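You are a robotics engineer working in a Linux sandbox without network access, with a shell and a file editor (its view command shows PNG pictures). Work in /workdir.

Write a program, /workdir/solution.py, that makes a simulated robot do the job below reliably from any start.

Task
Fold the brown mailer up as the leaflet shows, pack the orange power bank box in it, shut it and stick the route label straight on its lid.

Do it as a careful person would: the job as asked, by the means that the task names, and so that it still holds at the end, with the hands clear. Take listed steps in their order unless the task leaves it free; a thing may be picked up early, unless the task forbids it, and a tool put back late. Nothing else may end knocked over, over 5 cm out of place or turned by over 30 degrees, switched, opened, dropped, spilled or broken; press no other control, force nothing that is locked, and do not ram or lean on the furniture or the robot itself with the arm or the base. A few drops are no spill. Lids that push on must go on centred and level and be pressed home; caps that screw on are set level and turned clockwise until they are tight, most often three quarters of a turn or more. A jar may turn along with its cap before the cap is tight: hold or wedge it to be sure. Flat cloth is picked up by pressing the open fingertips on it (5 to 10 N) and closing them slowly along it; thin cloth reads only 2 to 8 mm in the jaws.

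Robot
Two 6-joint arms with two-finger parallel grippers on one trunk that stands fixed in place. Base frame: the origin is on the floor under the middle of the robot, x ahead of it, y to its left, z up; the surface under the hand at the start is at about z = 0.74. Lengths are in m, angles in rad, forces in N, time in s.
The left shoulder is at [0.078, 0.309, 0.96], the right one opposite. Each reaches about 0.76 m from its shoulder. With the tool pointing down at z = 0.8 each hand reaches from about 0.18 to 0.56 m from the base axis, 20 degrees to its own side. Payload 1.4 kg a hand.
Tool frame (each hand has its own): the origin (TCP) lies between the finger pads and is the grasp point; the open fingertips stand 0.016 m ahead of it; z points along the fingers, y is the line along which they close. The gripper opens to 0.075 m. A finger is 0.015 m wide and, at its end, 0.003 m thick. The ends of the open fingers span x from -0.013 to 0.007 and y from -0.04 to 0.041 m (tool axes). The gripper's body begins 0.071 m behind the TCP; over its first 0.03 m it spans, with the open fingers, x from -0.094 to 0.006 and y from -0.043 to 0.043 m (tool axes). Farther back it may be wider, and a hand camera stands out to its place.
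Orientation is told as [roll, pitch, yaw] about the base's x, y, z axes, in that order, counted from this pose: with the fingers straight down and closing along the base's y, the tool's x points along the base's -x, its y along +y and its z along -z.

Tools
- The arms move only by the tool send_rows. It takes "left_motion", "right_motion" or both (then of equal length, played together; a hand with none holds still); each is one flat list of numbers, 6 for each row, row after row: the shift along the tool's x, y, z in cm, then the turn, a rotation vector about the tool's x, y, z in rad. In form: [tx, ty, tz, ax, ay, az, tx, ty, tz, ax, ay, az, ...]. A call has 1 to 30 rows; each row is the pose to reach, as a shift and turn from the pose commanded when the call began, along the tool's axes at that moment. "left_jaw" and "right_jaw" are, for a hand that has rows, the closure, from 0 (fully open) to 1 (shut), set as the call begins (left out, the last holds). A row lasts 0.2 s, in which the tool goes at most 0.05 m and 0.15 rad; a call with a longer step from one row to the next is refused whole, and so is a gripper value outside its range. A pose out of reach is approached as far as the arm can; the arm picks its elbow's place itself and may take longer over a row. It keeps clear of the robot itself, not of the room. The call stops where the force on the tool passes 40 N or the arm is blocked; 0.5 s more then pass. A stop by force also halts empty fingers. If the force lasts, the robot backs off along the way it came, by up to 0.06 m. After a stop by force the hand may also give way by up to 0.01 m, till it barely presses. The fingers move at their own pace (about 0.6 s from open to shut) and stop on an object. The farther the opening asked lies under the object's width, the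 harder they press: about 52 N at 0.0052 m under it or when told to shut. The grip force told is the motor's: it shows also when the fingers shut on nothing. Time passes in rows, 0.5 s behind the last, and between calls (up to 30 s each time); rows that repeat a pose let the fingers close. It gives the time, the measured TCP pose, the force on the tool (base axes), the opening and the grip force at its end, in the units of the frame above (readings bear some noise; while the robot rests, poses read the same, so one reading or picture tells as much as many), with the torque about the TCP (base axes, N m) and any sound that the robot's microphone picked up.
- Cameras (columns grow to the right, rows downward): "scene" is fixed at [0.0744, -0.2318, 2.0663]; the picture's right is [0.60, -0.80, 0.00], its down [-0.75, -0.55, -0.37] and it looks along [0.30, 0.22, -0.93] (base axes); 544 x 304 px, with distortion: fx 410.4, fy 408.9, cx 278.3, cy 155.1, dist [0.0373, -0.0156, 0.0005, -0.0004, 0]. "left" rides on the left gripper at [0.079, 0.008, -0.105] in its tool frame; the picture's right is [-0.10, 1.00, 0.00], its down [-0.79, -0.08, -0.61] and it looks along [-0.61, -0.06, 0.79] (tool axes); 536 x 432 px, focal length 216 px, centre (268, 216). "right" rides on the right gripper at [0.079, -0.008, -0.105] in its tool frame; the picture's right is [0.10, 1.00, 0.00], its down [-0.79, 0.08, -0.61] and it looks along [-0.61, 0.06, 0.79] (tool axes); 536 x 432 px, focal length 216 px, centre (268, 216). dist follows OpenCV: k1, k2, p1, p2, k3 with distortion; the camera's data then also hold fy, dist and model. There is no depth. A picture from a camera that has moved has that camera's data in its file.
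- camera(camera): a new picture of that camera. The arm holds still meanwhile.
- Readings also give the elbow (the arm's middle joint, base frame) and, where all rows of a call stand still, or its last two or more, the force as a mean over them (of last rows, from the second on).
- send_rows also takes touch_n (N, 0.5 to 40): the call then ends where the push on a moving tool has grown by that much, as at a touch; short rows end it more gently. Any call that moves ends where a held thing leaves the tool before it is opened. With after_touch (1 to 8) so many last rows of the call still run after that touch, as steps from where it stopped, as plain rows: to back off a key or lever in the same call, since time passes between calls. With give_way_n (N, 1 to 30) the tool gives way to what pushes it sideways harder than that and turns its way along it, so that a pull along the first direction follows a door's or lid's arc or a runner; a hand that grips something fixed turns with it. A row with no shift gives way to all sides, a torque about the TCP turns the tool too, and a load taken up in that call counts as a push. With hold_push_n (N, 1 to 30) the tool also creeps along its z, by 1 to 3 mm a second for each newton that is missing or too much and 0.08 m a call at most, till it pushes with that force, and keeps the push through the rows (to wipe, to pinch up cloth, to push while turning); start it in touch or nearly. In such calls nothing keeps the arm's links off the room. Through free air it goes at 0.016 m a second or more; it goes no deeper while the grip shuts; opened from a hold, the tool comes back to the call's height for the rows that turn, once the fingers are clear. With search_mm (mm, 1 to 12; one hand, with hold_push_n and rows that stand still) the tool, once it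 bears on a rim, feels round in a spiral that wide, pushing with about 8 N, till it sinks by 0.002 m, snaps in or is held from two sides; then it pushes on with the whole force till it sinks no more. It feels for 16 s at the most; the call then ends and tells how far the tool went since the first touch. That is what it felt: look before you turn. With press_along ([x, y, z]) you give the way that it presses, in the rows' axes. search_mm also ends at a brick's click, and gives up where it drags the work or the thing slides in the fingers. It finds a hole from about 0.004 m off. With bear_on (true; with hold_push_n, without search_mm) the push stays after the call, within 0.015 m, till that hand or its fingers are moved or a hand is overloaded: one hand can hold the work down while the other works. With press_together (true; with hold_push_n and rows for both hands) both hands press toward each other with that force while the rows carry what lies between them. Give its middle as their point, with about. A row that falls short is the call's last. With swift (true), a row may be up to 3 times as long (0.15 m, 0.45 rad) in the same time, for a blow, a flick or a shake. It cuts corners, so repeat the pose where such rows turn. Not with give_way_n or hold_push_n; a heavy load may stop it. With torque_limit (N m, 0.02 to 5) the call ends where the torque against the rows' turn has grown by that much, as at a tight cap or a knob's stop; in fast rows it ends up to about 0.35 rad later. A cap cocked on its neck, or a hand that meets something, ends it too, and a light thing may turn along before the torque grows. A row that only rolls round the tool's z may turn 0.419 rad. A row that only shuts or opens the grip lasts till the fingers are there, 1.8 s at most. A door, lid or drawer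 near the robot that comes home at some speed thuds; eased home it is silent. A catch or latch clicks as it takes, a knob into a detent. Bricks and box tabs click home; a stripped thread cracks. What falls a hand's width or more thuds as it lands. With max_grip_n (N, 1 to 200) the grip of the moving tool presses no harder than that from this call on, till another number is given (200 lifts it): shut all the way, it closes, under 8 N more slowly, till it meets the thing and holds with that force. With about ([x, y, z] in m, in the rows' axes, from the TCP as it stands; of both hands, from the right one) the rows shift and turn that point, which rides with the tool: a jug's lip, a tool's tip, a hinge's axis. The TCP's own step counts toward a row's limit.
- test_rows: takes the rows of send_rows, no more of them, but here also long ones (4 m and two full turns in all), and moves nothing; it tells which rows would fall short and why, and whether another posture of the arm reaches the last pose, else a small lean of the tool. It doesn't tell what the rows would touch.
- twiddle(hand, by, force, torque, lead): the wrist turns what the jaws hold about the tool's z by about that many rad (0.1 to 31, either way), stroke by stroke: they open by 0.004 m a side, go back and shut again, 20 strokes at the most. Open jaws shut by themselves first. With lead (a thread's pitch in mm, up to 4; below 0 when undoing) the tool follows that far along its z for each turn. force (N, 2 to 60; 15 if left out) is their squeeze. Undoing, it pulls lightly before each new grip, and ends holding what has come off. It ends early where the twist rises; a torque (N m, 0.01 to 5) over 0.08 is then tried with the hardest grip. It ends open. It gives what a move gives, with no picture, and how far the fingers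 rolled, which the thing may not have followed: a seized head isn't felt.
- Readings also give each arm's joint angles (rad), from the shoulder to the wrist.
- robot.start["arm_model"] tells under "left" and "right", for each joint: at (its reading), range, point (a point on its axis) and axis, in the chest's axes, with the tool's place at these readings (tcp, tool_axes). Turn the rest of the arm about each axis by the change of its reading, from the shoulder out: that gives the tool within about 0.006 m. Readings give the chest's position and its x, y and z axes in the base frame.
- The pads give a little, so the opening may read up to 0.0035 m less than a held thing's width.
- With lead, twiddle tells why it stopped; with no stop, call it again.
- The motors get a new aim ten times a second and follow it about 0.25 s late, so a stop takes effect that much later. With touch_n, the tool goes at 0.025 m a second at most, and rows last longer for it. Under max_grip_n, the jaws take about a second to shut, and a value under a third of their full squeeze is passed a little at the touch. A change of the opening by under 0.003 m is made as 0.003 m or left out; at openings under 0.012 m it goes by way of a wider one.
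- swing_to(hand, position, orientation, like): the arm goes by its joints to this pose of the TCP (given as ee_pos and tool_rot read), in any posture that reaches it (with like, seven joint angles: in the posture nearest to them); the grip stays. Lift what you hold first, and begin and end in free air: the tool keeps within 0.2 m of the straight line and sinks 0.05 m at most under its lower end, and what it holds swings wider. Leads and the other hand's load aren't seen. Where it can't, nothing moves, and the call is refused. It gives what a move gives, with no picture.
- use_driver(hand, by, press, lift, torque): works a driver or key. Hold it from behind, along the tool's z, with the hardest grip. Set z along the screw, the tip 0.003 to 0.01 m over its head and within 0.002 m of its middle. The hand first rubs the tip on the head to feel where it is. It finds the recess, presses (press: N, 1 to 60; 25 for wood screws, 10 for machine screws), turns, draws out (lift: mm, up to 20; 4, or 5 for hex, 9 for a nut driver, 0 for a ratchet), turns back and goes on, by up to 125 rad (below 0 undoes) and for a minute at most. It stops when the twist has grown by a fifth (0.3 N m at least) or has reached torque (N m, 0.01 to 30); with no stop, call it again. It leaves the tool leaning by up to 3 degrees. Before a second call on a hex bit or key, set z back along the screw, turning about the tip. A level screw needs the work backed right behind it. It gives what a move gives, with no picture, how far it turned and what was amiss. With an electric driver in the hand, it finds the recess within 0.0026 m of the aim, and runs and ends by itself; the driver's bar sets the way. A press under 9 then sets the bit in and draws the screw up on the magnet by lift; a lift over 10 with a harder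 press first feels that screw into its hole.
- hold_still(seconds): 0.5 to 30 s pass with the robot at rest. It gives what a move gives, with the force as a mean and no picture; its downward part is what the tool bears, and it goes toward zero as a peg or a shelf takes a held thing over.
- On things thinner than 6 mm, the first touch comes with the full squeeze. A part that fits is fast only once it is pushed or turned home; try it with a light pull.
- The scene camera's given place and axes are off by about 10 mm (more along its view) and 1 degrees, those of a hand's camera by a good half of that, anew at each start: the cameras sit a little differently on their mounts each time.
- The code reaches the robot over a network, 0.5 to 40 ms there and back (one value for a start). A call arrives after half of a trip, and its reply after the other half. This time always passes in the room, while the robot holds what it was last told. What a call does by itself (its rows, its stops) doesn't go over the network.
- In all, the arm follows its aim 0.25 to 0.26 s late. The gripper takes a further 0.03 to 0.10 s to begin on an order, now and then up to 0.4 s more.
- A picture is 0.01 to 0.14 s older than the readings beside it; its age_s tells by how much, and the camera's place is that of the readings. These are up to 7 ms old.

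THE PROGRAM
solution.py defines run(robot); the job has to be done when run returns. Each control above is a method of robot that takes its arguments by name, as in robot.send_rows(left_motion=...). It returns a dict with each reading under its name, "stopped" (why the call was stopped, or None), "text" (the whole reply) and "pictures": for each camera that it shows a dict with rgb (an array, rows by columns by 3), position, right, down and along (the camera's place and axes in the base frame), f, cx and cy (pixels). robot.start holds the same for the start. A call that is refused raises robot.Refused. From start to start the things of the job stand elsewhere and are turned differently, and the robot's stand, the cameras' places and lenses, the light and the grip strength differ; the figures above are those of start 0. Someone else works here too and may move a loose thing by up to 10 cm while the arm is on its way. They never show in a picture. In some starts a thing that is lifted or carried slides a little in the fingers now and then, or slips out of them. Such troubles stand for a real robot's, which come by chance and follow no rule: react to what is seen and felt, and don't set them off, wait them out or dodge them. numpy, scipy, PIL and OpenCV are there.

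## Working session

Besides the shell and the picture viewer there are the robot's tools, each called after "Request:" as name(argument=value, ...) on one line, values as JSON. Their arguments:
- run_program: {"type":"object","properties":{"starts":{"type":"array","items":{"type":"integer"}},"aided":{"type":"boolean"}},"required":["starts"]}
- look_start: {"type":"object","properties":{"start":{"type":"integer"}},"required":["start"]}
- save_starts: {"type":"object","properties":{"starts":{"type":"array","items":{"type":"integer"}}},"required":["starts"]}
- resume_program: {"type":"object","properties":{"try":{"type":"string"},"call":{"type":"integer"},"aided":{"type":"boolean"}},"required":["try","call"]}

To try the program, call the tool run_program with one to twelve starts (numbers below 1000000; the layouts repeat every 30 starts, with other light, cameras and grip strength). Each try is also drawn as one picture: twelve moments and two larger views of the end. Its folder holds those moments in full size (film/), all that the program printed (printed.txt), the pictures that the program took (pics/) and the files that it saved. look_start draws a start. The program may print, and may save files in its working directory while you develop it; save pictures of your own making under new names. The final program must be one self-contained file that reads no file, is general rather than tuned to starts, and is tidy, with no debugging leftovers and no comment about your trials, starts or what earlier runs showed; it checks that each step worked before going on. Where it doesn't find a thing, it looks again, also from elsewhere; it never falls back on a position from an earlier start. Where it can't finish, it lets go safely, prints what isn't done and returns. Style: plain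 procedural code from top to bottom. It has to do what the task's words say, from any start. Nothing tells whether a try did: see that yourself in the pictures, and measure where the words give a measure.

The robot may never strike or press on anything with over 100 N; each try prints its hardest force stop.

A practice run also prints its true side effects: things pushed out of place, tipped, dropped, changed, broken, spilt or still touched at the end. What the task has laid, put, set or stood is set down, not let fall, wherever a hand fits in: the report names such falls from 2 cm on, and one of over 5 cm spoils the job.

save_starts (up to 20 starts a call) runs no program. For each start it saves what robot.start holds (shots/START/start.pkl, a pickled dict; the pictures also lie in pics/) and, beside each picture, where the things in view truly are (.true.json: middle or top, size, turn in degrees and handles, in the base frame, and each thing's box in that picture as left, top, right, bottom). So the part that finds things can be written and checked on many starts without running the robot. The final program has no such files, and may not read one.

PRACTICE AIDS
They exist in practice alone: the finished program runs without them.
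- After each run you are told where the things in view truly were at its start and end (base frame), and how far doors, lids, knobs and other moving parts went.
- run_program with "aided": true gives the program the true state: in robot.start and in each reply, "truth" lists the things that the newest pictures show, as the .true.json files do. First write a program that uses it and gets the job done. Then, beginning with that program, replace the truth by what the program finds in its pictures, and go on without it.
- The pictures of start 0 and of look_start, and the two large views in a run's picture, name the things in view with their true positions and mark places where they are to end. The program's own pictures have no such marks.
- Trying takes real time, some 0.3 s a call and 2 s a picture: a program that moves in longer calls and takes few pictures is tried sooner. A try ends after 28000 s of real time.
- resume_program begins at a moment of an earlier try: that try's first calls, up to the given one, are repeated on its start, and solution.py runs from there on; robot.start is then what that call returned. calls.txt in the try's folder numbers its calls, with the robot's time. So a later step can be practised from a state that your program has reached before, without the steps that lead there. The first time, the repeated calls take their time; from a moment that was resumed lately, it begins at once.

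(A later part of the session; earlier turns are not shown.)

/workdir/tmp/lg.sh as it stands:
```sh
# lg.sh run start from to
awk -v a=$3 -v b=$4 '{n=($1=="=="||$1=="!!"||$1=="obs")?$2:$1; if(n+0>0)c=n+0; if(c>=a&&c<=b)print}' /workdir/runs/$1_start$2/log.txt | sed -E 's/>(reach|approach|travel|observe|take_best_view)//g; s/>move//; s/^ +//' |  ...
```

```bash
cd /workdir; cat src/h_carry.py src/k_bank.py src/l_lid.py src/m_label.py | cut -c1-200 | head -400
```

```text
# ---------------------------------------------------------------- taking hold of the mailer

WALL = 59.7
GRIPS = dict(along=[-28, 28], side=[1, -1])     # beside the front wall's notch, with the camera to either end


def ray(degrees):
    return cos(degrees) * X + sin(degrees) * Z


def across(degrees, side, lean):
    """In a crease's frame: the fingers close across the crease and point at it from an angle, leaning along it."""
    return pointing(sin(lean) * Y - cos(lean) * ray(degrees), side * Y)


def headroom(depth, side, lean, **_):
    """The room that the leaning palm and camera have over the edge of a card that reaches `depth` past the fingertips."""
    return np.ravel(np.minimum(87 * cos(lean) - 94 * sin(side * lean), 96 * cos(lean) + 79 * sin(side * lean))) - depth + 6


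def front_way(m, along, side, lean, angle=90, height=36, press=0):
    """Gripping the front wall, with the wall at an angle."""
    grip = way(along * Y + height * ray(angle), across(angle, side, lean), push=-press * Z)
    return placed(crease_frame(m, 'front'), [grip])[0]


def anchor_way(m, along, side, lean, tilt, gap, behind, height=1.5, press=0, pull=0, toward_outer=0):
    """Astride the front crease, with the inner fingertip on the base, `behind` the crease."""
    R, thickness = across(90 + tilt, side, lean), 1.25 * (1 + np.sign(tilt))
    shift = side * toward_outer * gap * Y
    p = along * Y - (behind + thickness) * X + height * Z + rotated(R, shift)
    tip = TIP - side * (gap / 2 + thickness) * Y + shift
    return placed(crease_frame(m, 'front'), [way(p, R, tip, -pull * X - press * Z)])[0]


def landing_ways(m, k, tilt, press):
    return [anchor_way(m, **k, tilt=tilt, gap=OPEN, behind=11.8, height=height, press=force, toward_outer=share)
            for height, force, share in ((35 + 0.6 * m.folds['front'], 0, 0), (9, 0, 0), (-3, 0, 0), (1.5, press, 0.2 * (tilt < 0)))]


def land(hand, k, tilt, press):
    """Set the open fingers down astride the front wall, the inner one pinning the base."""
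    ways = approach(hand, lambda m: landing_ways(m, k, tilt, press), OPEN)
    S.unsure = {'front': 40}
    move({hand: ways[:2]}, 60)
    settle(hand)
    move({hand: ways[2:]}, 30)


def gather(hand, k):
    """Grip the front wall where it stands low: the outer finger closes under it step by step and stands it up."""
    land(hand, k, 0, 12)
    for gap, behind in ((WALL + 1, 9), (WALL - 5, 7), (WALL - 12, 5), (WALL - 22, 4), (18, 4)):
        move({hand: [anchor_way(S.mailer, **k, tilt=0, gap=gap + 1, behind=behind, press=12, pull=3)]})
        set_jaws(hand, gap, 200)
        if S.arm[hand].squeeze > 24:
            raise Failed('the front wall jams between the fingers')
    move({hand: [front_way(S.mailer, **k, height=3)]}, 40)
    grasp(hand, 25, 1, 6)
    S.mailer = folded(S.mailer, {'front': 90})


def seize_ways(m, along, side, lean):
    angle = max(m.folds['front'], 66)
    grip = way(along * Y + 36 * ray(m.folds['front']), across(angle, side, lean))
    return placed(crease_frame(m, 'front'), [shifted(grip, 42 * ray(angle)), grip])


def seize(hand, k):
    """Grip the front wall where it stands high."""
    ways = approach(hand, lambda m: seize_ways(m, **k), 45)
    S.unsure = {'front': 80}
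    move({hand: ways}, 60)
    grasp(hand, 25, 1, 6)


def side_way(m, mark, lean=35, height=24, press=0):
    """Gripping a side wall that is rolled in."""
    grip = way(SIGN[mark] * 84.8 * X + height * Z, pointing(sin(lean) * Y - cos(lean) * Z, -Y), push=-press * Z)
    return placed(m.box, [grip])[0]


def seize_side(hand, mark):
    move({hand: approach(hand, lambda m: [side_way(m, mark, height=80), side_way(m, mark)], 36)}, 60)
    grasp(hand, 25, 4, 14)


# ---------------------------------------------------------------- moving the mailer

def table_room(m, boxes):
    """How far the mailer, at some poses, keeps from the things and the robot, and its base from the table's edges."""
    free = (GRID[..., 0] > 125).astype(np.uint8)
    for T, half in obstacles():
        corners = apply(T, np.array(list(itertools.product((-1, 1), repeat=3))) * half)
        cv2.fillConvexPoly(free, cv2.convexHull(((corners - GRID[0, 0])[:, 1::-1] / 4).round().astype(np.int32)), 0)
    distance = 4 * (cv2.distanceTransform(free, cv2.DIST_L2, 5) - cv2.distanceTransform(1 - free, cv2.DIST_L2, 5))
    points = edge_places(moved(m, np.eye(4)))[::5]
    cells = np.clip((apply(boxes, points) - GRID[0, 0])[..., :2] / 4, 0, np.array(free.shape) - 1).round().astype(int)
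    return np.minimum(distance[cells[..., 0], cells[..., 1]].min(-1), within_table(boxes[..., :3, 3]) - 35)


def station(m, liked, planners):
    """A place for the mailer at which all of some plans leave room: where it is, or else near a liked place.

    The first dozen places that are tried lie well apart; the others lie next to the best so far.
    """
    offsets = np.array(list(itertools.product(range(-80, 121, 20), range(-80, 201, 20), range(-30, 31, 10))))
    boxes = on_table(*(liked + offsets).T)
    spare = table_room(m, boxes)
    cost = np.linalg.norm(offsets / [50, 70, 25], axis=1) + np.exp((25 - spare) / 10)
    staying = 0 if S.failed_step else 13 if S.last_step in (carry_by_front, carry_by_side) else 7
    box = m.box if abs(wrap(yaw_of(m.box) - liked[2])) < 38 else boxes[cost.argmin()]
    best, most = box, -1e3

    def apart(T):
        return np.linalg.norm(np.c_[boxes[:, :2, 3] - T[:2, 3], 2.2 * wrap(liked[2] + offsets[:, 2] - yaw_of(T))], axis=1)

    for trial in range(32):
        bonus = staying * (box is m.box)
        room = table_room(m, box) + bonus
        for planner in list(planners):
            if room > most:
                room = min(room, planner(moved(m, box)).room + bonus)
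                planners = [planner] + [other for other in planners if other is not planner]
        if room > most:
            best, most = box, room
        if most > max(13 - 1.2 * trial, 9):
            break
        cost += 2.5 * np.exp(-(apart(box) / 45) ** 2) + 1e3 * (apart(box) < 9)
        box = boxes[(cost + (trial > 10) * apart(best) / 3).argmin()]
    return best


def carry_leg(m, goal, grips):
    """Plan the mailer's way over the table; give the grip to begin with and the poses to take it through, or None.

    Each grip is a hand, how much it is shunned, and a waypoint each for taking hold and for carrying. The way may change grips.
    """
    xs, ys = (m.box[i, 3] + np.arange(-700, 701, 25) for i in range(2))
    xs, ys = xs[(xs > min(240, m.box[0, 3]) - 30) & (xs < 690)], ys[(ys > -260) & (ys < 450)]
    places = np.stack(np.meshgrid(xs, ys, yaw_of(m.box) + np.arange(0, 360, 12), indexing='ij'), -1)
    boxes = on_table(*np.moveaxis(places, -1, 0))
    spare = table_room(m, boxes)
    spare[[0, -1]] = spare[:, [0, -1]] = -1e3
    usable = spare > min(-10, table_room(m, m.box) - 10)
    taking, toll = np.full((2, len(grips) + 1) + spare.shape, np.inf)
    for i, (hand, shunned, *ways) in enumerate(grips):
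        for costs, w in zip((taking, toll), ways):
            T = boxes[usable] @ (inverse(m.box) @ pose_of(w))
            q = posture(hand, T)
            told = FOOT[hand] @ inverse(S.arm[hand].foot) @ T
            body = apply(told, [(0, 0, -20), (-60, 0, -80), (60, 0, -105), (-44, 0, -170)]), np.full(4, 45)
            room = np.minimum.reduce([150 * joint_margin(q), 50 * np.nan_to_num(q[:, 2] - 0.55), gap_to_trunk(body) - 12])
            costs[i][usable] = np.where(room > 0, 1 + shunned + 6 * np.exp(-room / 8) + np.exp((25 - spare[usable]) / 8), np.inf)
    index, taking = np.arange(toll.size, dtype=np.int32).reshape(toll.shape), np.maximum(taking, toll)
    steps, held = list(itertools.product((-1, 0, 1), repeat=3)), np.isfinite(toll)
    valid, hub = np.isfinite(taking), np.broadcast_to(index[-1], toll.shape)
    first = np.concatenate([index[held]] * len(steps) + [index[valid], hub[valid]])
    second = np.concatenate([np.roll(index, step, (1, 2, 3))[held] for step in steps] + [hub[valid], index[valid]])
    costs = np.concatenate([toll[held] * np.linalg.norm(step) for step in steps] + [taking[valid] * 15] * 2)
    begin, end = (np.linalg.norm(np.c_[places[..., :2].reshape(-1, 2) - T[:2, 3], 2 * wrap(
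        places[..., 2].ravel() - yaw_of(T))], axis=1) for T in (m.box, goal))
    total, before = dijkstra(csr_matrix((costs, (first, second)), (toll.size,) * 2), indices=index[-1].flat[begin.argmin()],
                             return_predecessors=True)
    route = [index[-1].flat[(total[index[-1].ravel()] + 3 * end ** 1.5).argmin()]]
    while before[route[0]] >= 0:
        route.insert(0, before[route[0]])
    layers, cells = np.divmod(route, spare.size)
    if len(route) < 3:
        here = taking.reshape(len(toll), -1)[:, cells[0]]
        return (here.argmin(), m.box[None]) if np.isfinite(here.min()) else None
    count = (layers[1:] != layers[1]).argmax()
    path = places.reshape(-1, 3)[cells[1:count + 1]]
    if count == len(route) - 2 and end[cells[-1]] < 45:
        path = np.vstack([path[:max(1, count - 1)], [*goal[:2, 3], yaw_of(goal)]])
    path[:, 2] = np.unwrap(path[:, 2], period=360)
    path[1:-1] = (path[:-2] + path[1:-1] + path[2:]) / 3
    return layers[1], on_table(*path.T)


def carry(hand, grip, boxes, press=1):
    """Slide the mailer, a little lifted where it is gripped, through some poses."""
    local = placed(inverse(S.mailer.box), [grip])
    ways = [placed(pose(4 * Z) @ box, local)[0] for box in boxes]
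    make_room(hand, ways)
    S.mailer = moved(S.mailer, boxes[-1])
    move({hand: ways + [way(ways[-1].p - 4 * Z, ways[-1].R, push=-press * Z)]}, 110)


def carry_by_front(goal):
    """Carry the mailer by its front wall, as far toward a goal as one grip will do."""
    low = S.mailer.folds['front'] < 58
    leans = (-18, -9, 0, 12) if low else (-28, -14, 0, 14, 26)      # as far as the palm and the camera have headroom
    choices = [(hand, dict(along=along, side=side, lean=side * lean)) for hand in HANDS
               for along, side, lean in itertools.product(*GRIPS.values(), leans)]
    whims = np.random.default_rng(S.failures).random(len(choices)) * min(S.failures, 1)
    grips = [(hand, abs(k['lean']) / 50 + whim, (landing_ways(S.mailer, k, 0, 0) if low else seize_ways(S.mailer, **k))[0],
              front_way(S.mailer, **k, height=3 if low else 36)) for (hand, k), whim in zip(choices, whims)]
    leg = carry_leg(S.mailer, goal, grips)
    if leg is None:
        return shove_blank()
    (hand, k), boxes = choices[leg[0]], leg[1]
    (gather if low else seize)(hand, k)
    rest = max(S.mailer.folds['front'] * (not low), 48)
    carry(hand, front_way(S.mailer, **k, height=3 if low else 36), boxes)
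    if low:
        wait(max(1, 7 - len(boxes) / 3))
        set_jaws(hand, OPEN, 200)
        S.arm[hand].busy = False
        aside = shifted(way_now(hand), 14 * crease_frame(S.mailer, 'front')[:3, 0] + 2 * Z)
        move({hand: [aside, shifted(aside, 70 * Z)]}, 80)
    else:
        let_go(hand, 45)
    observe({'front': (rest, 8)}, 12, [hand])


def shove_ways(m, edge, distance, rise, bearing, roll):
    """A shut fingertip on the table pushes one of the flat blank's edges; also gives where that leaves the blank."""
    point, inward = (part[np.ravel(edge)].reshape(np.shape(edge)[:-1] + (3,)) for part in (EDGE_POINTS * [1, 1, 0], -EDGE_NORMALS))
    R = pointing(cos(rise) * (cos(bearing) * X + sin(bearing) * Y) - sin(rise) * Z, -X, roll)
    ways = placed(m.box, [way(point + ahead * inward + height * Z, np.eye(3), push=-press * Z) for ahead, height, press in
                          ((-14, 40, 0), (-14, 0, 0), (-14, 0, 3), (distance + 9, 0, 3), (distance - 6, 0, 1), (distance - 6, 40, 0))])
    centre = np.array([0, 55, 0])
    lever = np.cross(point - centre, inward)[..., 2:]
    slide = distance / (1 + (lever / 125) ** 2)
    R_slid = spin(Z, (slide * lever / 125 ** 2)[..., 0])
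    return [way(w.p, R, push=w.push) for w in ways], m.box @ pose(centre + slide * inward - R_slid @ centre, R_slid)


def shove_blank():
    """Push the flat blank to where its front wall can be pinched."""
    beside = np.round(EDGE_POINTS[:, None, :2] + EDGE_NORMALS[:, None, :2] * np.array([[3], [12], [26]]) + 279.5).astype(int)
    free = (cv2.dilate(PLAN, np.ones((3, 3)))[tuple(np.clip(beside, 0, 559).T[::-1])] < 0).all(0)
    edges = np.flatnonzero(free & (edge_places(S.mailer)[:, 2] < TABLE + 5))

    def plan(hand, pincher):
        def rooms(along, side, lean, **k):
            ways, box = shove_ways(S.mailer, **k)
            after = np.min(np.broadcast_arrays(*pinch_rooms(moved(S.mailer, box), pincher, along=along, side=side, lean=lean)), 0)
            hopeless = np.linalg.norm(apply(box, CREASE['front'])[:, :2] - [380, 50], axis=1) * (after < -100)
            return [3 * ease(hand, ways, 0, blocks_of(S.mailer)), 3 * within_table(ways[0].p), 3 * table_room(S.mailer, box), after - 8 - hopeless / 5]
        return search(rooms, 20, edge=list(edges), distance=(15, 40, 100), rise=(55, 85, 90), bearing=(-70, 0, 70),
                      roll=(-120, 0, 120), **GRIPS, lean=(-25, 0, 25))

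    hand, best = max(((hand, plan(hand, pincher)) for hand in HANDS for pincher in HANDS), key=lambda choice: choice[1].merit)
    k = {name: value for name, value in best.options.items() if name not in ('along', 'side', 'lean')}
    move({hand: approach(hand, lambda m: shove_ways(m, **k)[0], 0)}, 50)
    S.mailer = moved(S.mailer, shove_ways(S.mailer, **k)[1])
    observe(shift=20)


# ---------------------------------------------------------------- the power bank box

def bank_way(T, side, lean, up=0):
    return placed(T, [way((up - 4) * Z, pointing(sin(lean) * X - cos(lean) * Z, side * X))])[0]


def take_bank(hand, k):
    """Grip the power bank box by its long sides, after a last look at it; give the pose that it had."""
    T = S.things['bank'][0]
    reach(hand, [bank_way(T, **k, up=65)], OPEN)
    del S.things['bank']
    seen = find_bank(look(hand), T)
    if seen is None or np.linalg.norm(difference(seen, T)[:3]) > 18:
        raise Failed('the power bank box is not where it was')
    move({hand: [bank_way(seen, **k, up=40), bank_way(seen, **k)]}, 60)
    grasp(hand, 15, 44, 54)
    S.arm[hand].load = np.c_[apply(inverse(pose_of(bank_way(seen, **k))) @ seen, np.outer([-35, 0, 35], X)), [27] * 3]
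    S.bank_taken = (k, seen)
    return seen


def set_bank_down(hand, k, T):
    if not 44 < S.arm[hand].gap < 54:
        raise Failed('the power bank box has slipped out')
    move({hand: [bank_way(T, **k, up=6)]}, 60)
    move({hand: [bank_way(T, **k, up=-3)]}, 25)
    set_jaws(hand, 62, 200)
    S.arm[hand].busy, S.arm[hand].load = False, NO_LOAD
    move({hand: [bank_way(T, **k, up=85)]}, 80)
    return find_bank(look(hand), T)


def put_bank_back(hand):
    k, T = S.bank_taken
    reach(hand, [bank_way(T, **k, up=45)], None)
    set_bank_down(hand, k, T)


def bank_is_clear():
    """Whether the power bank box lies well to the left of where the mailer will be folded, and in easy reach."""
    T = S.things['bank'][0]
    return apply(T, BANK * [(1, 1, 0), (1, -1, 0), (-1, 1, 0), (-1, -1, 0)])[:, 1].min() > 450 and 410 < T[0, 3] < 540


def room_at_bank(hand, T, side, lean):
    return ease(hand, [bank_way(T, side, lean, up) for up in (3, 65)], OPEN, at='bank')


def park_bank():
    here = S.things['bank'][0]
    others = [block for name, block in S.things.items() if name != 'bank'] + blocks_of(S.mailer)

    def place(x, y, turned):
        return pose(x * X + y * Y + (TABLE + 15) * Z, pointing(Z, here[:3, 0], turned))

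    def plan(m, hand):
        def rooms(side, lean, **where):
            there = place(**where)
            ends = apply(there, np.outer([-30, 0, 30], X))
            return [room_at_bank(hand, T, side, lean) for T in (here, there)] + [
                within_table(ends).min(1) - 25, gap_to_blocks((ends, np.full(3, 40)), others), ends[..., 1].min(1) - 495]
        return search(rooms, 16, side=[1, -1], lean=(-45, 0, 45), x=(435, 470, 515), y=(500, 550, 640), turned=(-120, 0, 120))

    hand, best = best_hand(plan, S.mailer)
    k = agreed(best)
    there = place(k.pop('x'), k.pop('y'), k.pop('turned'))
    here = take_bank(hand, k)
    move({hand: [bank_way(T, **k, up=22) for T in (here, there)]}, 120)
    seen = set_bank_down(hand, k, there)
    S.things['bank'] = (find(find_bank, 'the power bank box') if seen is None else seen, BANK)


def in_mailer(m, turned):
    return m.box @ pose(18 * Z, pointing(Z, X, turned))


def plan_packing(m, hand):
    here, walls = S.things['bank'][0], blocks_of(m, 'lid', 'wing', 'tuck', 'outer', 'top', 'inner')
    return search(lambda turned, **k: [
        room_at_bank(hand, here, **k),
        ease(hand, [bank_way(in_mailer(m, turned), **k, up=up) for up in (0, 40, 80)], 55, walls)],
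        side=[1, -1], turned=[0, 180], lean=(-35, 0, 35))


def pack_bank():
    hand, plan = best_hand(plan_packing, S.mailer)
    k = agreed(plan)
    turned = k.pop('turned')
    park(OTHER[hand])
    here = take_bank(hand, k)
    move({hand: [bank_way(here, **k, up=45)]}, 80)
    ways = approach(hand, lambda m: [bank_way(in_mailer(m, turned), **k, up=78)], None)
    move({hand: ways})
    there = in_mailer(S.mailer, turned)
    seen = set_bank_down(hand, k, there)
    if seen is None:
        raise Failed('the power bank box is not to be seen in the mailer')
    S.packed = True
    observe()


# ---------------------------------------------------------------- the wings, the tuck flap and the lid
# One hand holds the lid by its tuck flap, and so folds that, while the other pushes a wing in.

LID = 99.7
# Shutting: the angles of the lid and the tuck flap, how far up the flap it is pushed, and how hard each of them.
SHUTTING = ((14, 67, 29, 0, 1), (25, 73, 31, 0, 1.8), (35, 85, 34, 0, 2.7), (42, 98, 37, 1, 3.4), (45, 108, 39, 2, 4),
            (46, 115, 40, 2.8, 4.5), (47, 115, 40, 2.9, 4.5), (54, 115, 40, 3.3, 4.5), (62, 113, 40, 3.6, 4.3), (70, 108, 28, 3.5, 4))


def aimed(m, hand, p, bearing, rise, roll, push=(0, 0, 0)):
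    """A shut fingertip at p. The hand stands toward a bearing in the mailer's frame, and its wrist is rolled so far."""
    fingers = -rotated(m.box[:3, :3], cos(rise) * (cos(bearing) * X + sin(bearing) * Y) + sin(rise) * Z)
    wrist = p - fingers * (TIP[2] + LINKS[5, 2]) - S.arm[hand].foot[:3, 3]
    return way(p, pointing(fingers, np.cross(np.cross(Z, wrist), fingers), roll), push=push)


def tuck_way(m, along, side, lean, tuck, lid, press=0, height=28):
    """Gripping the tuck flap, with it and the lid at some angles, and pressing the mailer onto the table."""
    grip = way(along * Y + LID * ray(lid) + height * ray(lid + tuck), across(lid + tuck, side, lean),
               push=-press * (cos(lid) * X + 0.6 * sin(lid) * Z))
    return placed(crease_frame(m, 'lid'), [grip])[0]


def beside_tuck(m, along, side, lean, tuck, lid):
    return shifted(tuck_way(m, along, side, lean, tuck, lid, height=58), back=8 + np.abs(lean) / 3)


def tuck_ways(m, slant, lid, tuck, **grip):
    begin = m.folds['tuck'] + 1.2 * slant, m.folds['lid'] - 0.2 * slant
    ways = [beside_tuck(m, **grip, tuck=begin[0], lid=begin[1]), tuck_way(m, **grip, tuck=begin[0], lid=begin[1])]
    for share in np.linspace(0, 1, 6):
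        angles = mix(m.folds['tuck'] + slant, tuck, share), mix(m.folds['lid'], lid, share)
        press = np.minimum(min(6.5, 25 * share), 4.6 / np.maximum(0.3, sin(sum(angles))))
        ways.append(tuck_way(m, **grip, tuck=angles[0], lid=angles[1], press=press))
    return ways


def untuck_ways(m, last, lid, tuck, **grip):
    """Easing the tuck flap back before it is let go; the last time, the lid is pulled up on the way."""
    rest = 0.735 * tuck - 18
    angles = [(85, -3, 4.5), (68, 12, 3.5), (58, 28, 2), (62, 8, 1)] if last else [(rest + 20, lid, 4), (rest, lid, 0)]
    return [tuck_way(m, **grip, tuck=a, lid=b, press=press) for a, b, press in angles] + [
        beside_tuck(m, **grip, tuck=angles[-1][0], lid=angles[-1][1])]


def plan_tuck(m, mark):
    hand, last = OTHER[WORKER[mark]], m.folds['wing' + OPPOSITE[mark]] > 70
```

```bash
cd /workdir; sed -n 48,239p src/l_lid.py; cat src/m_label.py
```

```text
    def rooms(slant, **k):
        ways = tuck_ways(m, slant, **k)
        return [ease(hand, ways + untuck_ways(m, last, **k), 10, blocks_of(m, 'front', 'outer')),
                ease(hand, ways[:2], 70, blocks_of(m, 'wing', 'lid', 'tuck')), 60 - 1.3 * np.abs(slant[:, 0]),
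                ease(hand, ways[-1:], 3, blocks_of(folded(m, {'lid': -16}), 'wing', 'lid'))]
    return search(rooms, 14, along=(-35, 0, 35), side=[1, -1], lean=(-60, 0, 60), slant=(-20, 5, 38), lid=(-22, -16, -10),
                  tuck=(104, 108, 112) if last else (60, 90, 105))


def wing_ways(m, mark, bearing_out, rise_out, roll_out, bearing, rise, roll):
    sign, T, begin = SIGN[mark], m.poses['lid'], min(m.folds['wing' + mark], 30)
    root = apply(T, [sign * 76.8, 166, 1.5])

    def toward(angle):
        return T[:3, :3] @ (sign * cos(angle) * X + sin(angle) * Z)

    def at(p, share, push=(0, 0, 0)):
        return aimed(m, WORKER[mark], root + p, 90 - sign * (90 + mix(bearing_out, bearing, share)),
                     mix(rise_out, rise, share), mix(roll_out, roll, share), push)

    return [at(far * toward(begin) + behind * toward(begin - 90), 0) for far, behind in ((85, 24), (38, 20))] + [
        at(35 * toward(angle) + 6 * toward(angle - 90), np.clip((angle - 30) / 110, 0, 1), toward(angle + 90) * angle / 70)
        for angle in [(begin + 40) / 2, *np.linspace(40, 155, 6)]]


def plan_wing(m, mark, holding):
    """`holding` is how the other hand holds the tuck flap."""
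    m = folded(m, {name: holding[name] for name in ('lid', 'tuck')})
    around = (blocks_of(m, 'lid', 'tuck', 'outer', 'top', 'front'),
              stance_at(OTHER[WORKER[mark]], tuck_ways(m, **holding)[-1:], 3))
    return search(lambda **k: [ease(WORKER[mark], wing_ways(m, mark, **k), 0, *around) + 4, 35 - abs(k['roll'] - k['roll_out'])[:, 0] / 5],
                  14, bearing_out=(-25, -5, 8), rise_out=(10, 30, 60), roll_out=(-110, 0, 110),
                  bearing=(0, 20, 50), rise=(0, 20, 50), roll=(-110, 0, 110))


def hold_tuck(hand, holding):
    """Grip the tuck flap, fold it, and lean the lid back by it."""
    park(OTHER[hand])
    ways = approach(hand, lambda m: tuck_ways(m, **holding), 70)
    S.unsure = {'lid': holding['lid'], 'tuck': 55}
    move({hand: ways[:2]}, 60)
    move({hand: ways[2:3]}, 30, {hand: 25})
    grasp(hand, 25, 1, 6)
    move({hand: ways[3:]}, 70)
    S.mailer = folded(S.mailer, {name: holding[name] for name in ('lid', 'tuck')})


def release_tuck(hand, held, last, slant, **holding):
    ways = untuck_ways(held, last, **holding)
    move({hand: ways[:-1]}, 60)
    set_jaws(hand, 24, 200)
    S.arm[hand].busy = False
    move({hand: ways[-1:]})
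    return {'tuck': (0.735 * holding['tuck'] - 17, 8), 'lid': (4 if last else -16, 7)}


def fold_wing(mark):
    hand, holder, name = WORKER[mark], OTHER[WORKER[mark]], 'wing' + mark
    holding, last = agreed(plan_tuck(S.mailer, mark)), S.mailer.folds['wing' + OPPOSITE[mark]] > 70
    hold_tuck(holder, holding)
    held, k = S.mailer, agreed(plan_wing(S.mailer, mark, holding))
    reach(hand, wing_ways(S.mailer, mark, **k), 0)
    observe({'lid': (holding['lid'], 5)}, 7)
    ways = wing_ways(S.mailer, mark, **k)
    S.unsure[name] = 85
    move({hand: ways[:5]}, 70)
    drive({hand: ways[5:] + ways[-1:]}, 10)
    wait(7)
    move({hand: [ways[7], ways[6], shifted(ways[5]), shifted(ways[5], 45 * SIGN[mark] * S.mailer.box[:3, 0])]}, 70)
    observe(release_tuck(holder, held, last, **holding) | {name: (85, 20)}, 5, HANDS)


def open_lid():
    """Bend back a lid that has sprung half open, for another try at shutting it."""
    mark, plan = max(((mark, plan_tuck(S.mailer, mark)) for mark in SIGN), key=lambda choice: choice[1].merit)
    hand, holding = OTHER[WORKER[mark]], agreed(plan)
    hold_tuck(hand, holding)
    wait(8)
    observe(release_tuck(hand, S.mailer, True, **holding) | {'lid': (20, 10)}, 10, HANDS)


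def touching(w, normal, off=0):
    """A waypoint in the middle of the card, shifted so that the shut fingertips just meet its face, or keep off it."""
    reach_out = np.abs(normal @ w.R[..., :2]) @ [5, 2.8]
    return way(w.p + (CARD / 2 + off + reach_out[..., None]) * normal, w.R, push=w.push)


def heel_room(w, normal):
    """How far the fingers keep from a face that their tips touch, 25 mm behind those."""
    x, y, z = np.moveaxis(normal @ w.R, -1, 0)
    return -25 * z - 20 * np.maximum(x, 0) - 4 * np.abs(y)


def lid_ways(m, bearing, rise, roll):
    """The left fingertip follows the lid down, holds it against the other hand's push, and at last presses it home."""
    F, begin = crease_frame(m, 'lid'), m.folds['lid']
    steps = [(begin, 43, 0, 16)] + [(max(lid, begin), 43, push, 0 if push else 7 - lid / 9) for lid, _, _, push, _ in SHUTTING]
    return [touching(aimed(m, 'left', apply(F, 30 * Y + far * ray(lid)), bearing, rise, roll, push * F[:3, :3] @ ray(lid + 90)),
                     F[:3, :3] @ ray(lid - 90), off) for lid, far, push, off in steps + [(80, 47, 4, 0), (90, 50, 8, -2)]]


def tuck_in_ways(m, bearing, rise, roll):
    """The right fingertip pulls the lid down by its tuck flap, and bends that in till it is past the front wall."""
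    F, begin = crease_frame(m, 'lid'), (m.folds['lid'], m.folds['tuck'])
    steps = [(*begin, 28, 0, 18), (*begin, 28, 0, 1)] + [(max(lid, begin[0]), tuck, far, push, 0) for lid, tuck, far, _, push in SHUTTING]
    ways = [touching(aimed(m, 'right', apply(F, 12 * Y + LID * ray(lid) + far * ray(lid + tuck)), bearing, rise, roll,
                           push * F[:3, :3] @ ray(lid + tuck + 90)), F[:3, :3] @ ray(lid + tuck - 90), off)
            for lid, tuck, far, push, off in steps]
    return ways + [shifted(ways[-1], 22 * Z - 30 * m.box[:3, 1])]


def plan_shutting(m):
    stages = [blocks_of(folded(m, {'lid': lid, 'tuck': tuck})) for lid, tuck in
              ((m.folds['lid'], m.folds['tuck']), SHUTTING[1][:2], SHUTTING[-2][:2], (90, 90))]

    def left_rooms(**k):
        ways = lid_ways(m, **k)
        return [ease('left', ways)] + [ease('left', [ways[i]], 0, blocks) for i, blocks in zip((0, 2, -4, -1), stages)]

    def right_rooms(**k):
        ways, others = tuck_in_ways(m, **k), lid_ways(m, **left.options)
        return [ease('right', ways), 3 * heel_room(ways[1], -m.poses['tuck'][:3, 2])] + [
            ease('right', [ways[i]], 0, blocks, stance_at('left', [others[j]], 0))
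            for i, j, blocks in zip((1, 3, -3), (0, 2, -4), stages)]

    left = search(left_rooms, bearing=(110, 165, 200), rise=(25, 50, 70), roll=(-110, 0, 110))
    right = search(right_rooms, bearing=(-80, -55, -25), rise=(35, 46, 65), roll=(-110, 0, 110))
    return SimpleNamespace(room=min(left.room, right.room), options=(left.options, right.options))


def shut_lid():
    left, right = agreed(plan_shutting(S.mailer))
    reach('left', lid_ways(S.mailer, **left), 0)
    S.arm['left'].busy = True
    tucking = approach('right', lambda m: tuck_in_ways(m, **right), 0)
    S.arm['right'].busy = True
    following, before = lid_ways(S.mailer, **left), S.mailer.folds
    S.unsure = {'lid': 25, 'tuck': 75}
    move({'left': following[:1], 'right': tucking[:2]}, 50)
    drive({'left': following[1:4], 'right': tucking[2:5]}, 14, 40)
    observe({'lid': (32, 7), 'tuck': (88, 8)}, guesses=[before])
    if S.mailer.folds['lid'] < 19:
        raise Failed('the lid has not followed')
    following, tucking = lid_ways(S.mailer, **left), tuck_in_ways(S.mailer, **right)
    S.unsure = {'lid': 75, 'tuck': 75}
    drive({'left': following[4:-2], 'right': tucking[5:-1]}, 14, 40)
    move({'left': following[-2:-1], 'right': tucking[-1:]}, 40)
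    move({'left': following[-1:]}, 30)
    wait(8)
    move({'left': [shifted(following[-1], 55 * Z)]})
    S.arm['left'].busy = S.arm['right'].busy = False
    S.mailer = folded(S.mailer, sprung({'lid': 90, 'tuck': 90}))
    take_best_view(HANDS, folded(S.mailer, {'lid': 82, 'tuck': 88}), {'lid': 8}, 28)
    observe({'lid': (72, 18), 'tuck': (75, 14)}, 8, guesses=[before])
    S.unsure = {}
    if S.mailer.folds['lid'] < 80:
        raise Failed('the lid has not stayed shut')
    S.fixed |= {'lid': 90.5, 'tuck': 88, 'wing+': 90, 'wing-': 90}


def station_for_lid():
    def plan_wings(m, mark):
        m = folded(m, {'wing+': 90, 'tuck': 48, 'lid': -16}) if mark == '-' else m
        holding = plan_tuck(m, mark)
        return min(holding, plan_wing(m, mark, holding.options), key=lambda plan: plan.room)

    ready = {'wing+': 90, 'wing-': 90, 'tuck': 62, 'lid': 5}
    planners = [lambda m: plan_shutting(folded(m, ready)), lambda m: plan_label(folded(m, {**ready, 'lid': 90, 'tuck': 90}))]
    planners += [functools.partial(plan_wings, mark=mark) for mark in SIGN if S.mailer.folds['wing' + mark] < 70]
    if not S.packed:
        planners.append(lambda m: best_hand(plan_packing, m)[1])
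    return station(S.mailer, np.array([425, 130, -82]), planners)


def work_on_lid():
    if S.mailer.folds['lid'] > 33 and S.packed and S.failed_step != open_lid:
        return attempt(open_lid)
    if not S.packed or S.failed_step or S.last_step == open_lid:
        goal = station_for_lid()
        if goal is not S.mailer.box:
            return attempt(carry_by_side, goal)
    if S.arm['left'].busy:
        return attempt(let_go, 'left', 30, 65)
    if not S.packed:
        return attempt(pack_bank)
    for mark in SIGN:
        if S.mailer.folds['wing' + mark] <= 70:
            return attempt(fold_wing, mark)
    attempt(shut_lid)


# ---------------------------------------------------------------- the label
# The right hand takes the label by its free end, sloping so that the far end meets the lid first. The left rubs it down.

SLOPE = 33
SLOPING = pose([0, 37 - 37 * cos(SLOPE), 37 * sin(SLOPE)], turn(X, -SLOPE))
ON_LID = pose([21, -1, 61.5])       # in the mailer's frame, as the leaflet shows


def label_way(frame, bearing, side, depth, up, back=0, tilt=30):
    """The fingertips `depth` along a label from its free end, and `up` over it."""
    fingers, camera_side = sin(bearing) * X + cos(bearing) * Y, side * (cos(bearing) * X - sin(bearing) * Y)
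    R = turn(X, -np.squeeze(tilt)) @ pointing(fingers, camera_side)
    return placed(frame, [shifted(way((depth - LABEL[1]) * Y + up * Z, R), back=back)])[0]


def picking_ways(label, tilt, **k):
    return [label_way(label, **k, depth=depth, up=up + 12 * cos(tilt), tilt=tilt) for depth, up in ((-12, -6.4), (14, -6.4), (14, 55))]


def laying_way(frame, slope, up=0, back=0, **k):
    """Holding the label at a slope, with its far end where it belongs."""
    return label_way(frame, **k, depth=74 - 64 * cos(slope), up=64 * sin(slope) + up, back=back)


def rubbing_ways(m, x, y, bearing, rise, roll):
    ways = [aimed(m, 'left', apply(m.box, [x, y, ON_LID[2, 3] + up]), bearing, rise, roll, -press * Z)
            for up, press in ((9, 0), (0, 0), (0, 7), (9, 0))]
    return [shifted(ways[0], 20 * Z, 35)] + ways


def label_in_hand(k):
    return inverse(pose_of(laying_way(np.eye(4), SLOPE, **k))) @ SLOPING


def plan_rubbing(m, holding):
    """`holding` is how the right hand holds the label; to rise off it at all, that hand must be told to rise far."""
    other = stance_at('right', [laying_way(m.box @ ON_LID, 8, up, back, **holding) for up, back in ((4, 0), (40, 0), (40, 35))], 12)
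    return search(lambda **k: [ease('left', rubbing_ways(m, 21, 20, **k) + rubbing_ways(m, 21, 7, **k), 0, blocks_of(m), other) + 5,
                               ease('left', rubbing_ways(m, 37, -28, **k)) + 5],
                  bearing=(90, 150, 200), rise=(45, 70, 85), roll=(-110, 0, 110))


def plan_label(m):
    label, frame = S.things['feeder'][0] @ inverse(FEEDER_AT), m.box @ ON_LID
    holding = search(lambda tilt, **k: [ease('right', picking_ways(label, tilt, **k), 24, at='feeder'), ease('right', [
        laying_way(frame, *how, **k) for how in ((SLOPE, 30), (8, 0), (8, 4, 35))], 10)],
        tilt=(30, 30, 50), bearing=(-28, 0, 28), side=[1, -1])
    tilt = holding.options.pop('tilt')
    rubbing = plan_rubbing(m, holding.options)
    return SimpleNamespace(room=min(holding.room, rubbing.room), options=(tilt, holding.options, rubbing.options))


def see_label(near, stages):
    """The label's pose as the left camera sees it from above, or None."""
    postures = looks_at('left', near[:3, 3], 170, 260, 50)
    cameras = (forward('left', postures) @ S.arm['left'].mount)[:, :3, 3]
    corners = apply(near, LABEL * [(1, 1, 0), (1, -1, 0), (-1, 1, 0), (-1, -1, 0)])
    costs = [hidden(eye, corners, balls_now('right')).sum() - 2 * unit(eye - near[:3, 3])[2] for eye in cameras]
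    for i in np.argsort(costs + 0.1 * np.linalg.norm(postures - S.arm['left'].q, axis=1))[:2]:
        travel('left', postures[i], 0)
        seen = find_label(look('left'), near, stages)
        if seen is not None:
            return seen


def take_label():
    tilt, k, rubbing = agreed(plan_label(S.mailer))
    label = S.things['feeder'][0] @ inverse(FEEDER_AT)
    postures = looks_at('right', label[:3, 3], 150, 230, 50)
    begin = posture('right', pose_of(picking_ways(label, tilt, **k)[0]))
    travel('right', postures[np.linalg.norm(postures - begin, axis=1).argmin()], 24)
    label = find_label(look('right'), label, [(21, 3, 9, 3), (3, 0.5, 3, 0.5)])
    if label is None:
        S.things['feeder'] = (find(find_feeder, 'the label feeder') @ FEEDER_AT, FEEDER)
        raise Failed('the label is not where it was')
    S.things['feeder'] = (label @ FEEDER_AT, FEEDER)
    ways = reach('right', picking_ways(label, tilt, **k), 24)
    settle('right')
    move({'right': ways[1:2]}, 40)
    settle('right')
    grasp('right', 15, -1, 3)
    S.label_taken = (label, tilt, k, rubbing)
    S.arm['right'].load = np.c_[apply(label_in_hand(k), [(-15, 18, 0), (15, 18, 0)]), [24, 24]]
    move({'right': ways[2:]}, 40)


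def put_label_back():
    (label, tilt, k, _), S.label_taken = S.label_taken, None
    ways = reach('right', picking_ways(label, tilt, **k)[::-1], None)
    move({'right': ways[1:2]}, 40)
    set_jaws('right', 24, 200)
    move({'right': ways[2:]}, 40)


def aim_label(feeder, k):
    """Hold the label over the lid, see how it sits in the fingers, and give the frame to lay it by."""
    reach('right', [laying_way(S.mailer.box @ ON_LID, SLOPE, 30, **k)], None)
    settle('right')
    held = label_in_hand(k)
    seen = see_label(tool_pose('right') @ held, [(15, 3, 15, 3), (3, 0.5, 3, 0.5)])
    if seen is not None:
        held = inverse(tool_pose('right')) @ seen
    elif find_label(look('scene'), feeder, [(21, 3, 9, 3)]) is not None:
        S.label_taken = None
        raise Failed('the label has stayed on its feeder')
    observe()
    frame = S.mailer.box @ ON_LID @ SLOPING @ inverse(pose_of(laying_way(np.eye(4), SLOPE, **k)) @ held)
    return pose([*frame[:2, 3], TABLE + ON_LID[2, 3]], turn(Z, yaw_of(frame)))


def lay_label():
    feeder, _, k, rubbing = S.label_taken
    frame = aim_label(feeder, k)
    move({'right': [laying_way(frame, SLOPE, 16, **k)]}, 40)
    settle('right')
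    S.labelled, S.label_taken, S.arm['right'].load = True, None, NO_LOAD
    move({'right': [laying_way(frame, slope, **k) for slope in (SLOPE, 28, 21, 14, 8)]}, 30)
    reach('left', rubbing_ways(S.mailer, 21, 20, **rubbing), 0)
    move({'left': rubbing_ways(S.mailer, 21, 20, **rubbing) + rubbing_ways(S.mailer, 21, 7, **rubbing)[1:4]}, 40)
    move({'right': [laying_way(frame, 8, 4, **k)]}, jaws={'right': 12}, max_grip_n=200)
    S.arm['right'].busy = False
    wait(0.5)
    move({'right': [laying_way(frame, 8, 4, 35, **k)]}, 30)
    move({'left': rubbing_ways(S.mailer, 21, 7, **rubbing)[1::-1]})


def rub_label():
    rubbing = agreed(plan_label(S.mailer))[2]
    for hand in HANDS:
        park(hand)
    observe()
    dabs = [rubbing_ways(S.mailer, 21 + x, y, **rubbing) for y in (-28, -5, 24) for x in (-16, 16)]
    reach('left', dabs[0], 0)
    move({'left': [w for ways in dabs for w in ways[1:]] + dabs[-1][:1]}, 60)
    seen = see_label(S.mailer.box @ ON_LID, [(21, 3, 15, 3), (3, 0.5, 3, 0.5)])
    if seen is None:
        raise Failed('the label is not to be seen on the lid')
    off = inverse(S.mailer.box @ ON_LID) @ seen
    print(f'The label lies {np.linalg.norm(off[:2, 3]):.0f} mm and {abs(yaw_of(off)):.0f} degrees off its place.')
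    S.rubbed = True
```

```bash
cd /workdir; grep -n '^==\|^!!' runs/098_start71/log.txt | tail -40 | cut -c1-200; bash tmp/lg.sh 098 71 520 565 220
```

```text
141:== 171 raise_back at (418,75,0) t=298 cpu=31
165:== 198 fold_back at (419,64,-0) t=349 cpu=34
193:== 227 carry_by_front (450,140,-75) at (419,65,1) t=392 cpu=43
206:== 241 fold_ear front ear- at (458,140,-74) t=431 cpu=49
227:== 265 fold_ear back ear- at (463,139,-75) t=475 cpu=51
241:== 281 nudge_back at (462,138,-75) t=504 cpu=53
248:== 288 roll_side - at (460,138,-74) t=517 cpu=54
289:== 331 let_go right 30 55 at (461,130,-75) t=575 cpu=56
293:== 334 carry_by_side (410,200,-92) at (461,130,-75) t=579 cpu=63
305:== 347 fold_ear front ear+ at (409,198,-92) t=601 cpu=63
319:== 363 fold_ear back ear+ at (409,199,-92) t=628 cpu=65
333:== 379 roll_side + at (409,200,-93) t=655 cpu=67
383:== 431 carry_by_side (425,130,-82) at (406,201,-92) t=722 cpu=80
388:== 436 let_go left 30 65 at (417,136,-84) t=742 cpu=85
392:== 439 pack_bank at (417,136,-84) t=751 cpu=91
408:== 457 fold_wing + at (425,133,-83) t=782 cpu=92
433:== 484 fold_wing - at (430,129,-82) t=831 cpu=95
459:== 512 shut_lid at (427,130,-82) t=882 cpu=98
488:!! 547 shut_lid went wrong: the lid has not stayed shut
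494:== 552 shut_lid at (427,129,-82) t=946 cpu=107
503:!! 563 shut_lid went wrong: the mailer does not look as expected
517:== 574 shut_lid at (427,129,-82) t=977 cpu=116
526:!! 585 shut_lid went wrong: the mailer does not look as expected
540:== 596 shut_lid at (427,129,-82) t=1008 cpu=124
549:!! 607 shut_lid went wrong: the mailer does not look as expected
563:== 618 shut_lid at (427,129,-82) t=1039 cpu=132
572:!! 629 shut_lid went wrong: the mailer does not look as expected
586:== 640 shut_lid at (427,129,-82) t=1069 cpu=140
595:!! 651 shut_lid went wrong: the mailer does not look as expected
609:== 662 shut_lid at (427,129,-82) t=1100 cpu=148
618:!! 673 shut_lid went wrong: the mailer does not look as expected
632:== 684 shut_lid at (427,129,-82) t=1129 cpu=156
641:!! 695 shut_lid went wrong: the mailer does not look as expected
655:== 706 shut_lid at (427,129,-82) t=1160 cpu=164
664:!! 717 shut_lid went wrong: the mailer does not look as expected
678:== 728 shut_lid at (427,129,-82) t=1190 cpu=172
687:!! 739 shut_lid went wrong: the mailer does not look as expected
701:== 750 shut_lid at (427,129,-82) t=1221 cpu=180
710:!! 761 shut_lid went wrong: the mailer does not look as expected
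724:!! 772 Not done: the mailer is not packed and shut
520 pack_and_shut:2740>shut_lid l(-30,68,104)e(-2,-0,-1)g0/34 r(-9,19,173)e(1,-3,-4)g0/35 tu=66
521 pack_and_shut:2740>shut_lid>drive l(-31,50,105)e(-2,1,-0)g0/35 r(-12,-1,167)e(1,-0,-1)g0/35 li=12 tu=71
522 pack_and_shut:2740>shut_lid>drive l(-31,43,103)e(0,1,-0)g0/35 r(-10,-21,150)e(2,-2,-2)g0/35 li=23 tu=79
523 pack_and_shut:2740>shut_lid>drive l(-30,33,101)e(-0,0,-0)g0/35 r(-10,-32,133)e(6,-2,4)g0/35 li=31 tu=87
obs 526 slr err(0,-1,-0) 
527 pack_and_shut:2740>shut_lid>drive l(-30,25,96)e(-2,0,0)g0/35 r(-11,-41,113)e(2,-0,4)g0/35 li=42 tu=96
528 pack_and_shut:2740>shut_lid>drive l(-31,20,95)e(-5,1,-1)g0/34 r(-10,-40,98)e(1,-2,1)g0/35 li=48 tu=106
529 pack_and_shut:2740>shut_lid>drive l(-31,23,92)e(-0,1,-2)g0/35 r(-15,-41,90)e(-3,3,-3)g0/35 tu=110
530 pack_and_shut:2740>shut_lid>drive l(-29,24,92)e(2,-1,-2)g0/35 r(-16,-37,92)e(1,4,0)g0/35 li=44 tu=114
531 pack_and_shut:2740>shut_lid>drive l(-28,23,93)e(5,-1,3)g0/35 r(-15,-39,90)e(4,3,9)g0/35 
532 pack_and_shut:2740>shut_lid>drive l(-29,17,86)e(2,-0,1)g0/35 r(-13,-45,70)e(1,1,2)g0/35 li=58
533 pack_and_shut:2740>shut_lid>drive l(-30,15,83)e(4,0,3)g0/34 r(-11,-50,64)e(0,-1,-3)g0/35 li=62 tu=106
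534 pack_and_shut:2740>shut_lid l(-29,11,72)e(6,0,-1)g0/34 r(-13,-81,85)e(-1,0,-3)g0/34 li=77 tu=100
535 pack_and_shut:2740>shut_lid l(-31,10,61)e(10,2,-2)g0/34 li=91 tu=88
536 pack_and_shut:2740>shut_lid>wait 
537 pack_and_shut:2740>shut_lid l(-29,6,120)e(6,0,3)g0/35 
538 pack_and_shut:2740>shut_lid l(-116,-8,101)e(-0,0,-2)g0/34 
fit 621 [0.0, 0.145, 0.086]
fit 599 [0.0, 0.144, 0.085]
545 pack_and_shut:2740>shut_lid>park l(-398,-175,234)e(-0,-1,0)g0/34 
546 pack_and_shut:2740>shut_lid>park r(591,-315,234)e(-1,-1,0)g0/35 
obs 547 slrslrs err(-0,-1,-0) li91/16? tu88/65? wi+89/84? wi-94/79?
!! 547 shut_lid went wrong: the lid has not stayed shut
548 pack_and_shut:2740>with_both_hands>back_off l(-400,-176,234)e(-2,0,0)g0/35 
549 pack_and_shut:2740>with_both_hands>back_off>set_jaws l(-400,-176,234)e(-2,0,0)g0/34 
550 pack_and_shut:2740>with_both_hands>back_off r(591,-315,234)e(-2,-0,-0)g0/35 
551 pack_and_shut:2740>with_both_hands>back_off>set_jaws r(591,-315,234)e(-2,-0,-0)g0/35 
obs 552 s err(-0,-1,-0) li91/17? tu88/64? wi+89/84? wi-94/78?
== 552 shut_lid at (427,129,-82) t=946 cpu=107
plan 18 bearing=168 rise=50 roll=7 bearing=-49 rise=45 roll=-26
553 pack_and_shut:2740>shut_lid l(-26,61,108)e(3,-4,-0)g0/35 
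554 pack_and_shut:2740>shut_lid r(-13,-3,186)e(-0,0,2)g0/34 
fit 356 [0.0, 0.268, 0.44]
fit 337 [0.0, 0.259, 0.453]
561 pack_and_shut:2740>shut_lid>park r(591,-313,234)e(-0,0,-0)g0/35 
fit 456 [0.0, 0.257]
obs 563 slrslrsl err(-0,-1,-0) li91/17 tu88/64 wi+89/84? wi-94/78
!! 563 shut_lid went wrong: the mailer does not look as expected
564 pack_and_shut:2740>with_both_hands>back_off r(591,-313,234)e(-0,1,-0)g0/34 
565 pack_and_shut:2740>with_both_hands>back_off>set_jaws r(591,-313,234)e(-0,1,-0)g0/35 
```

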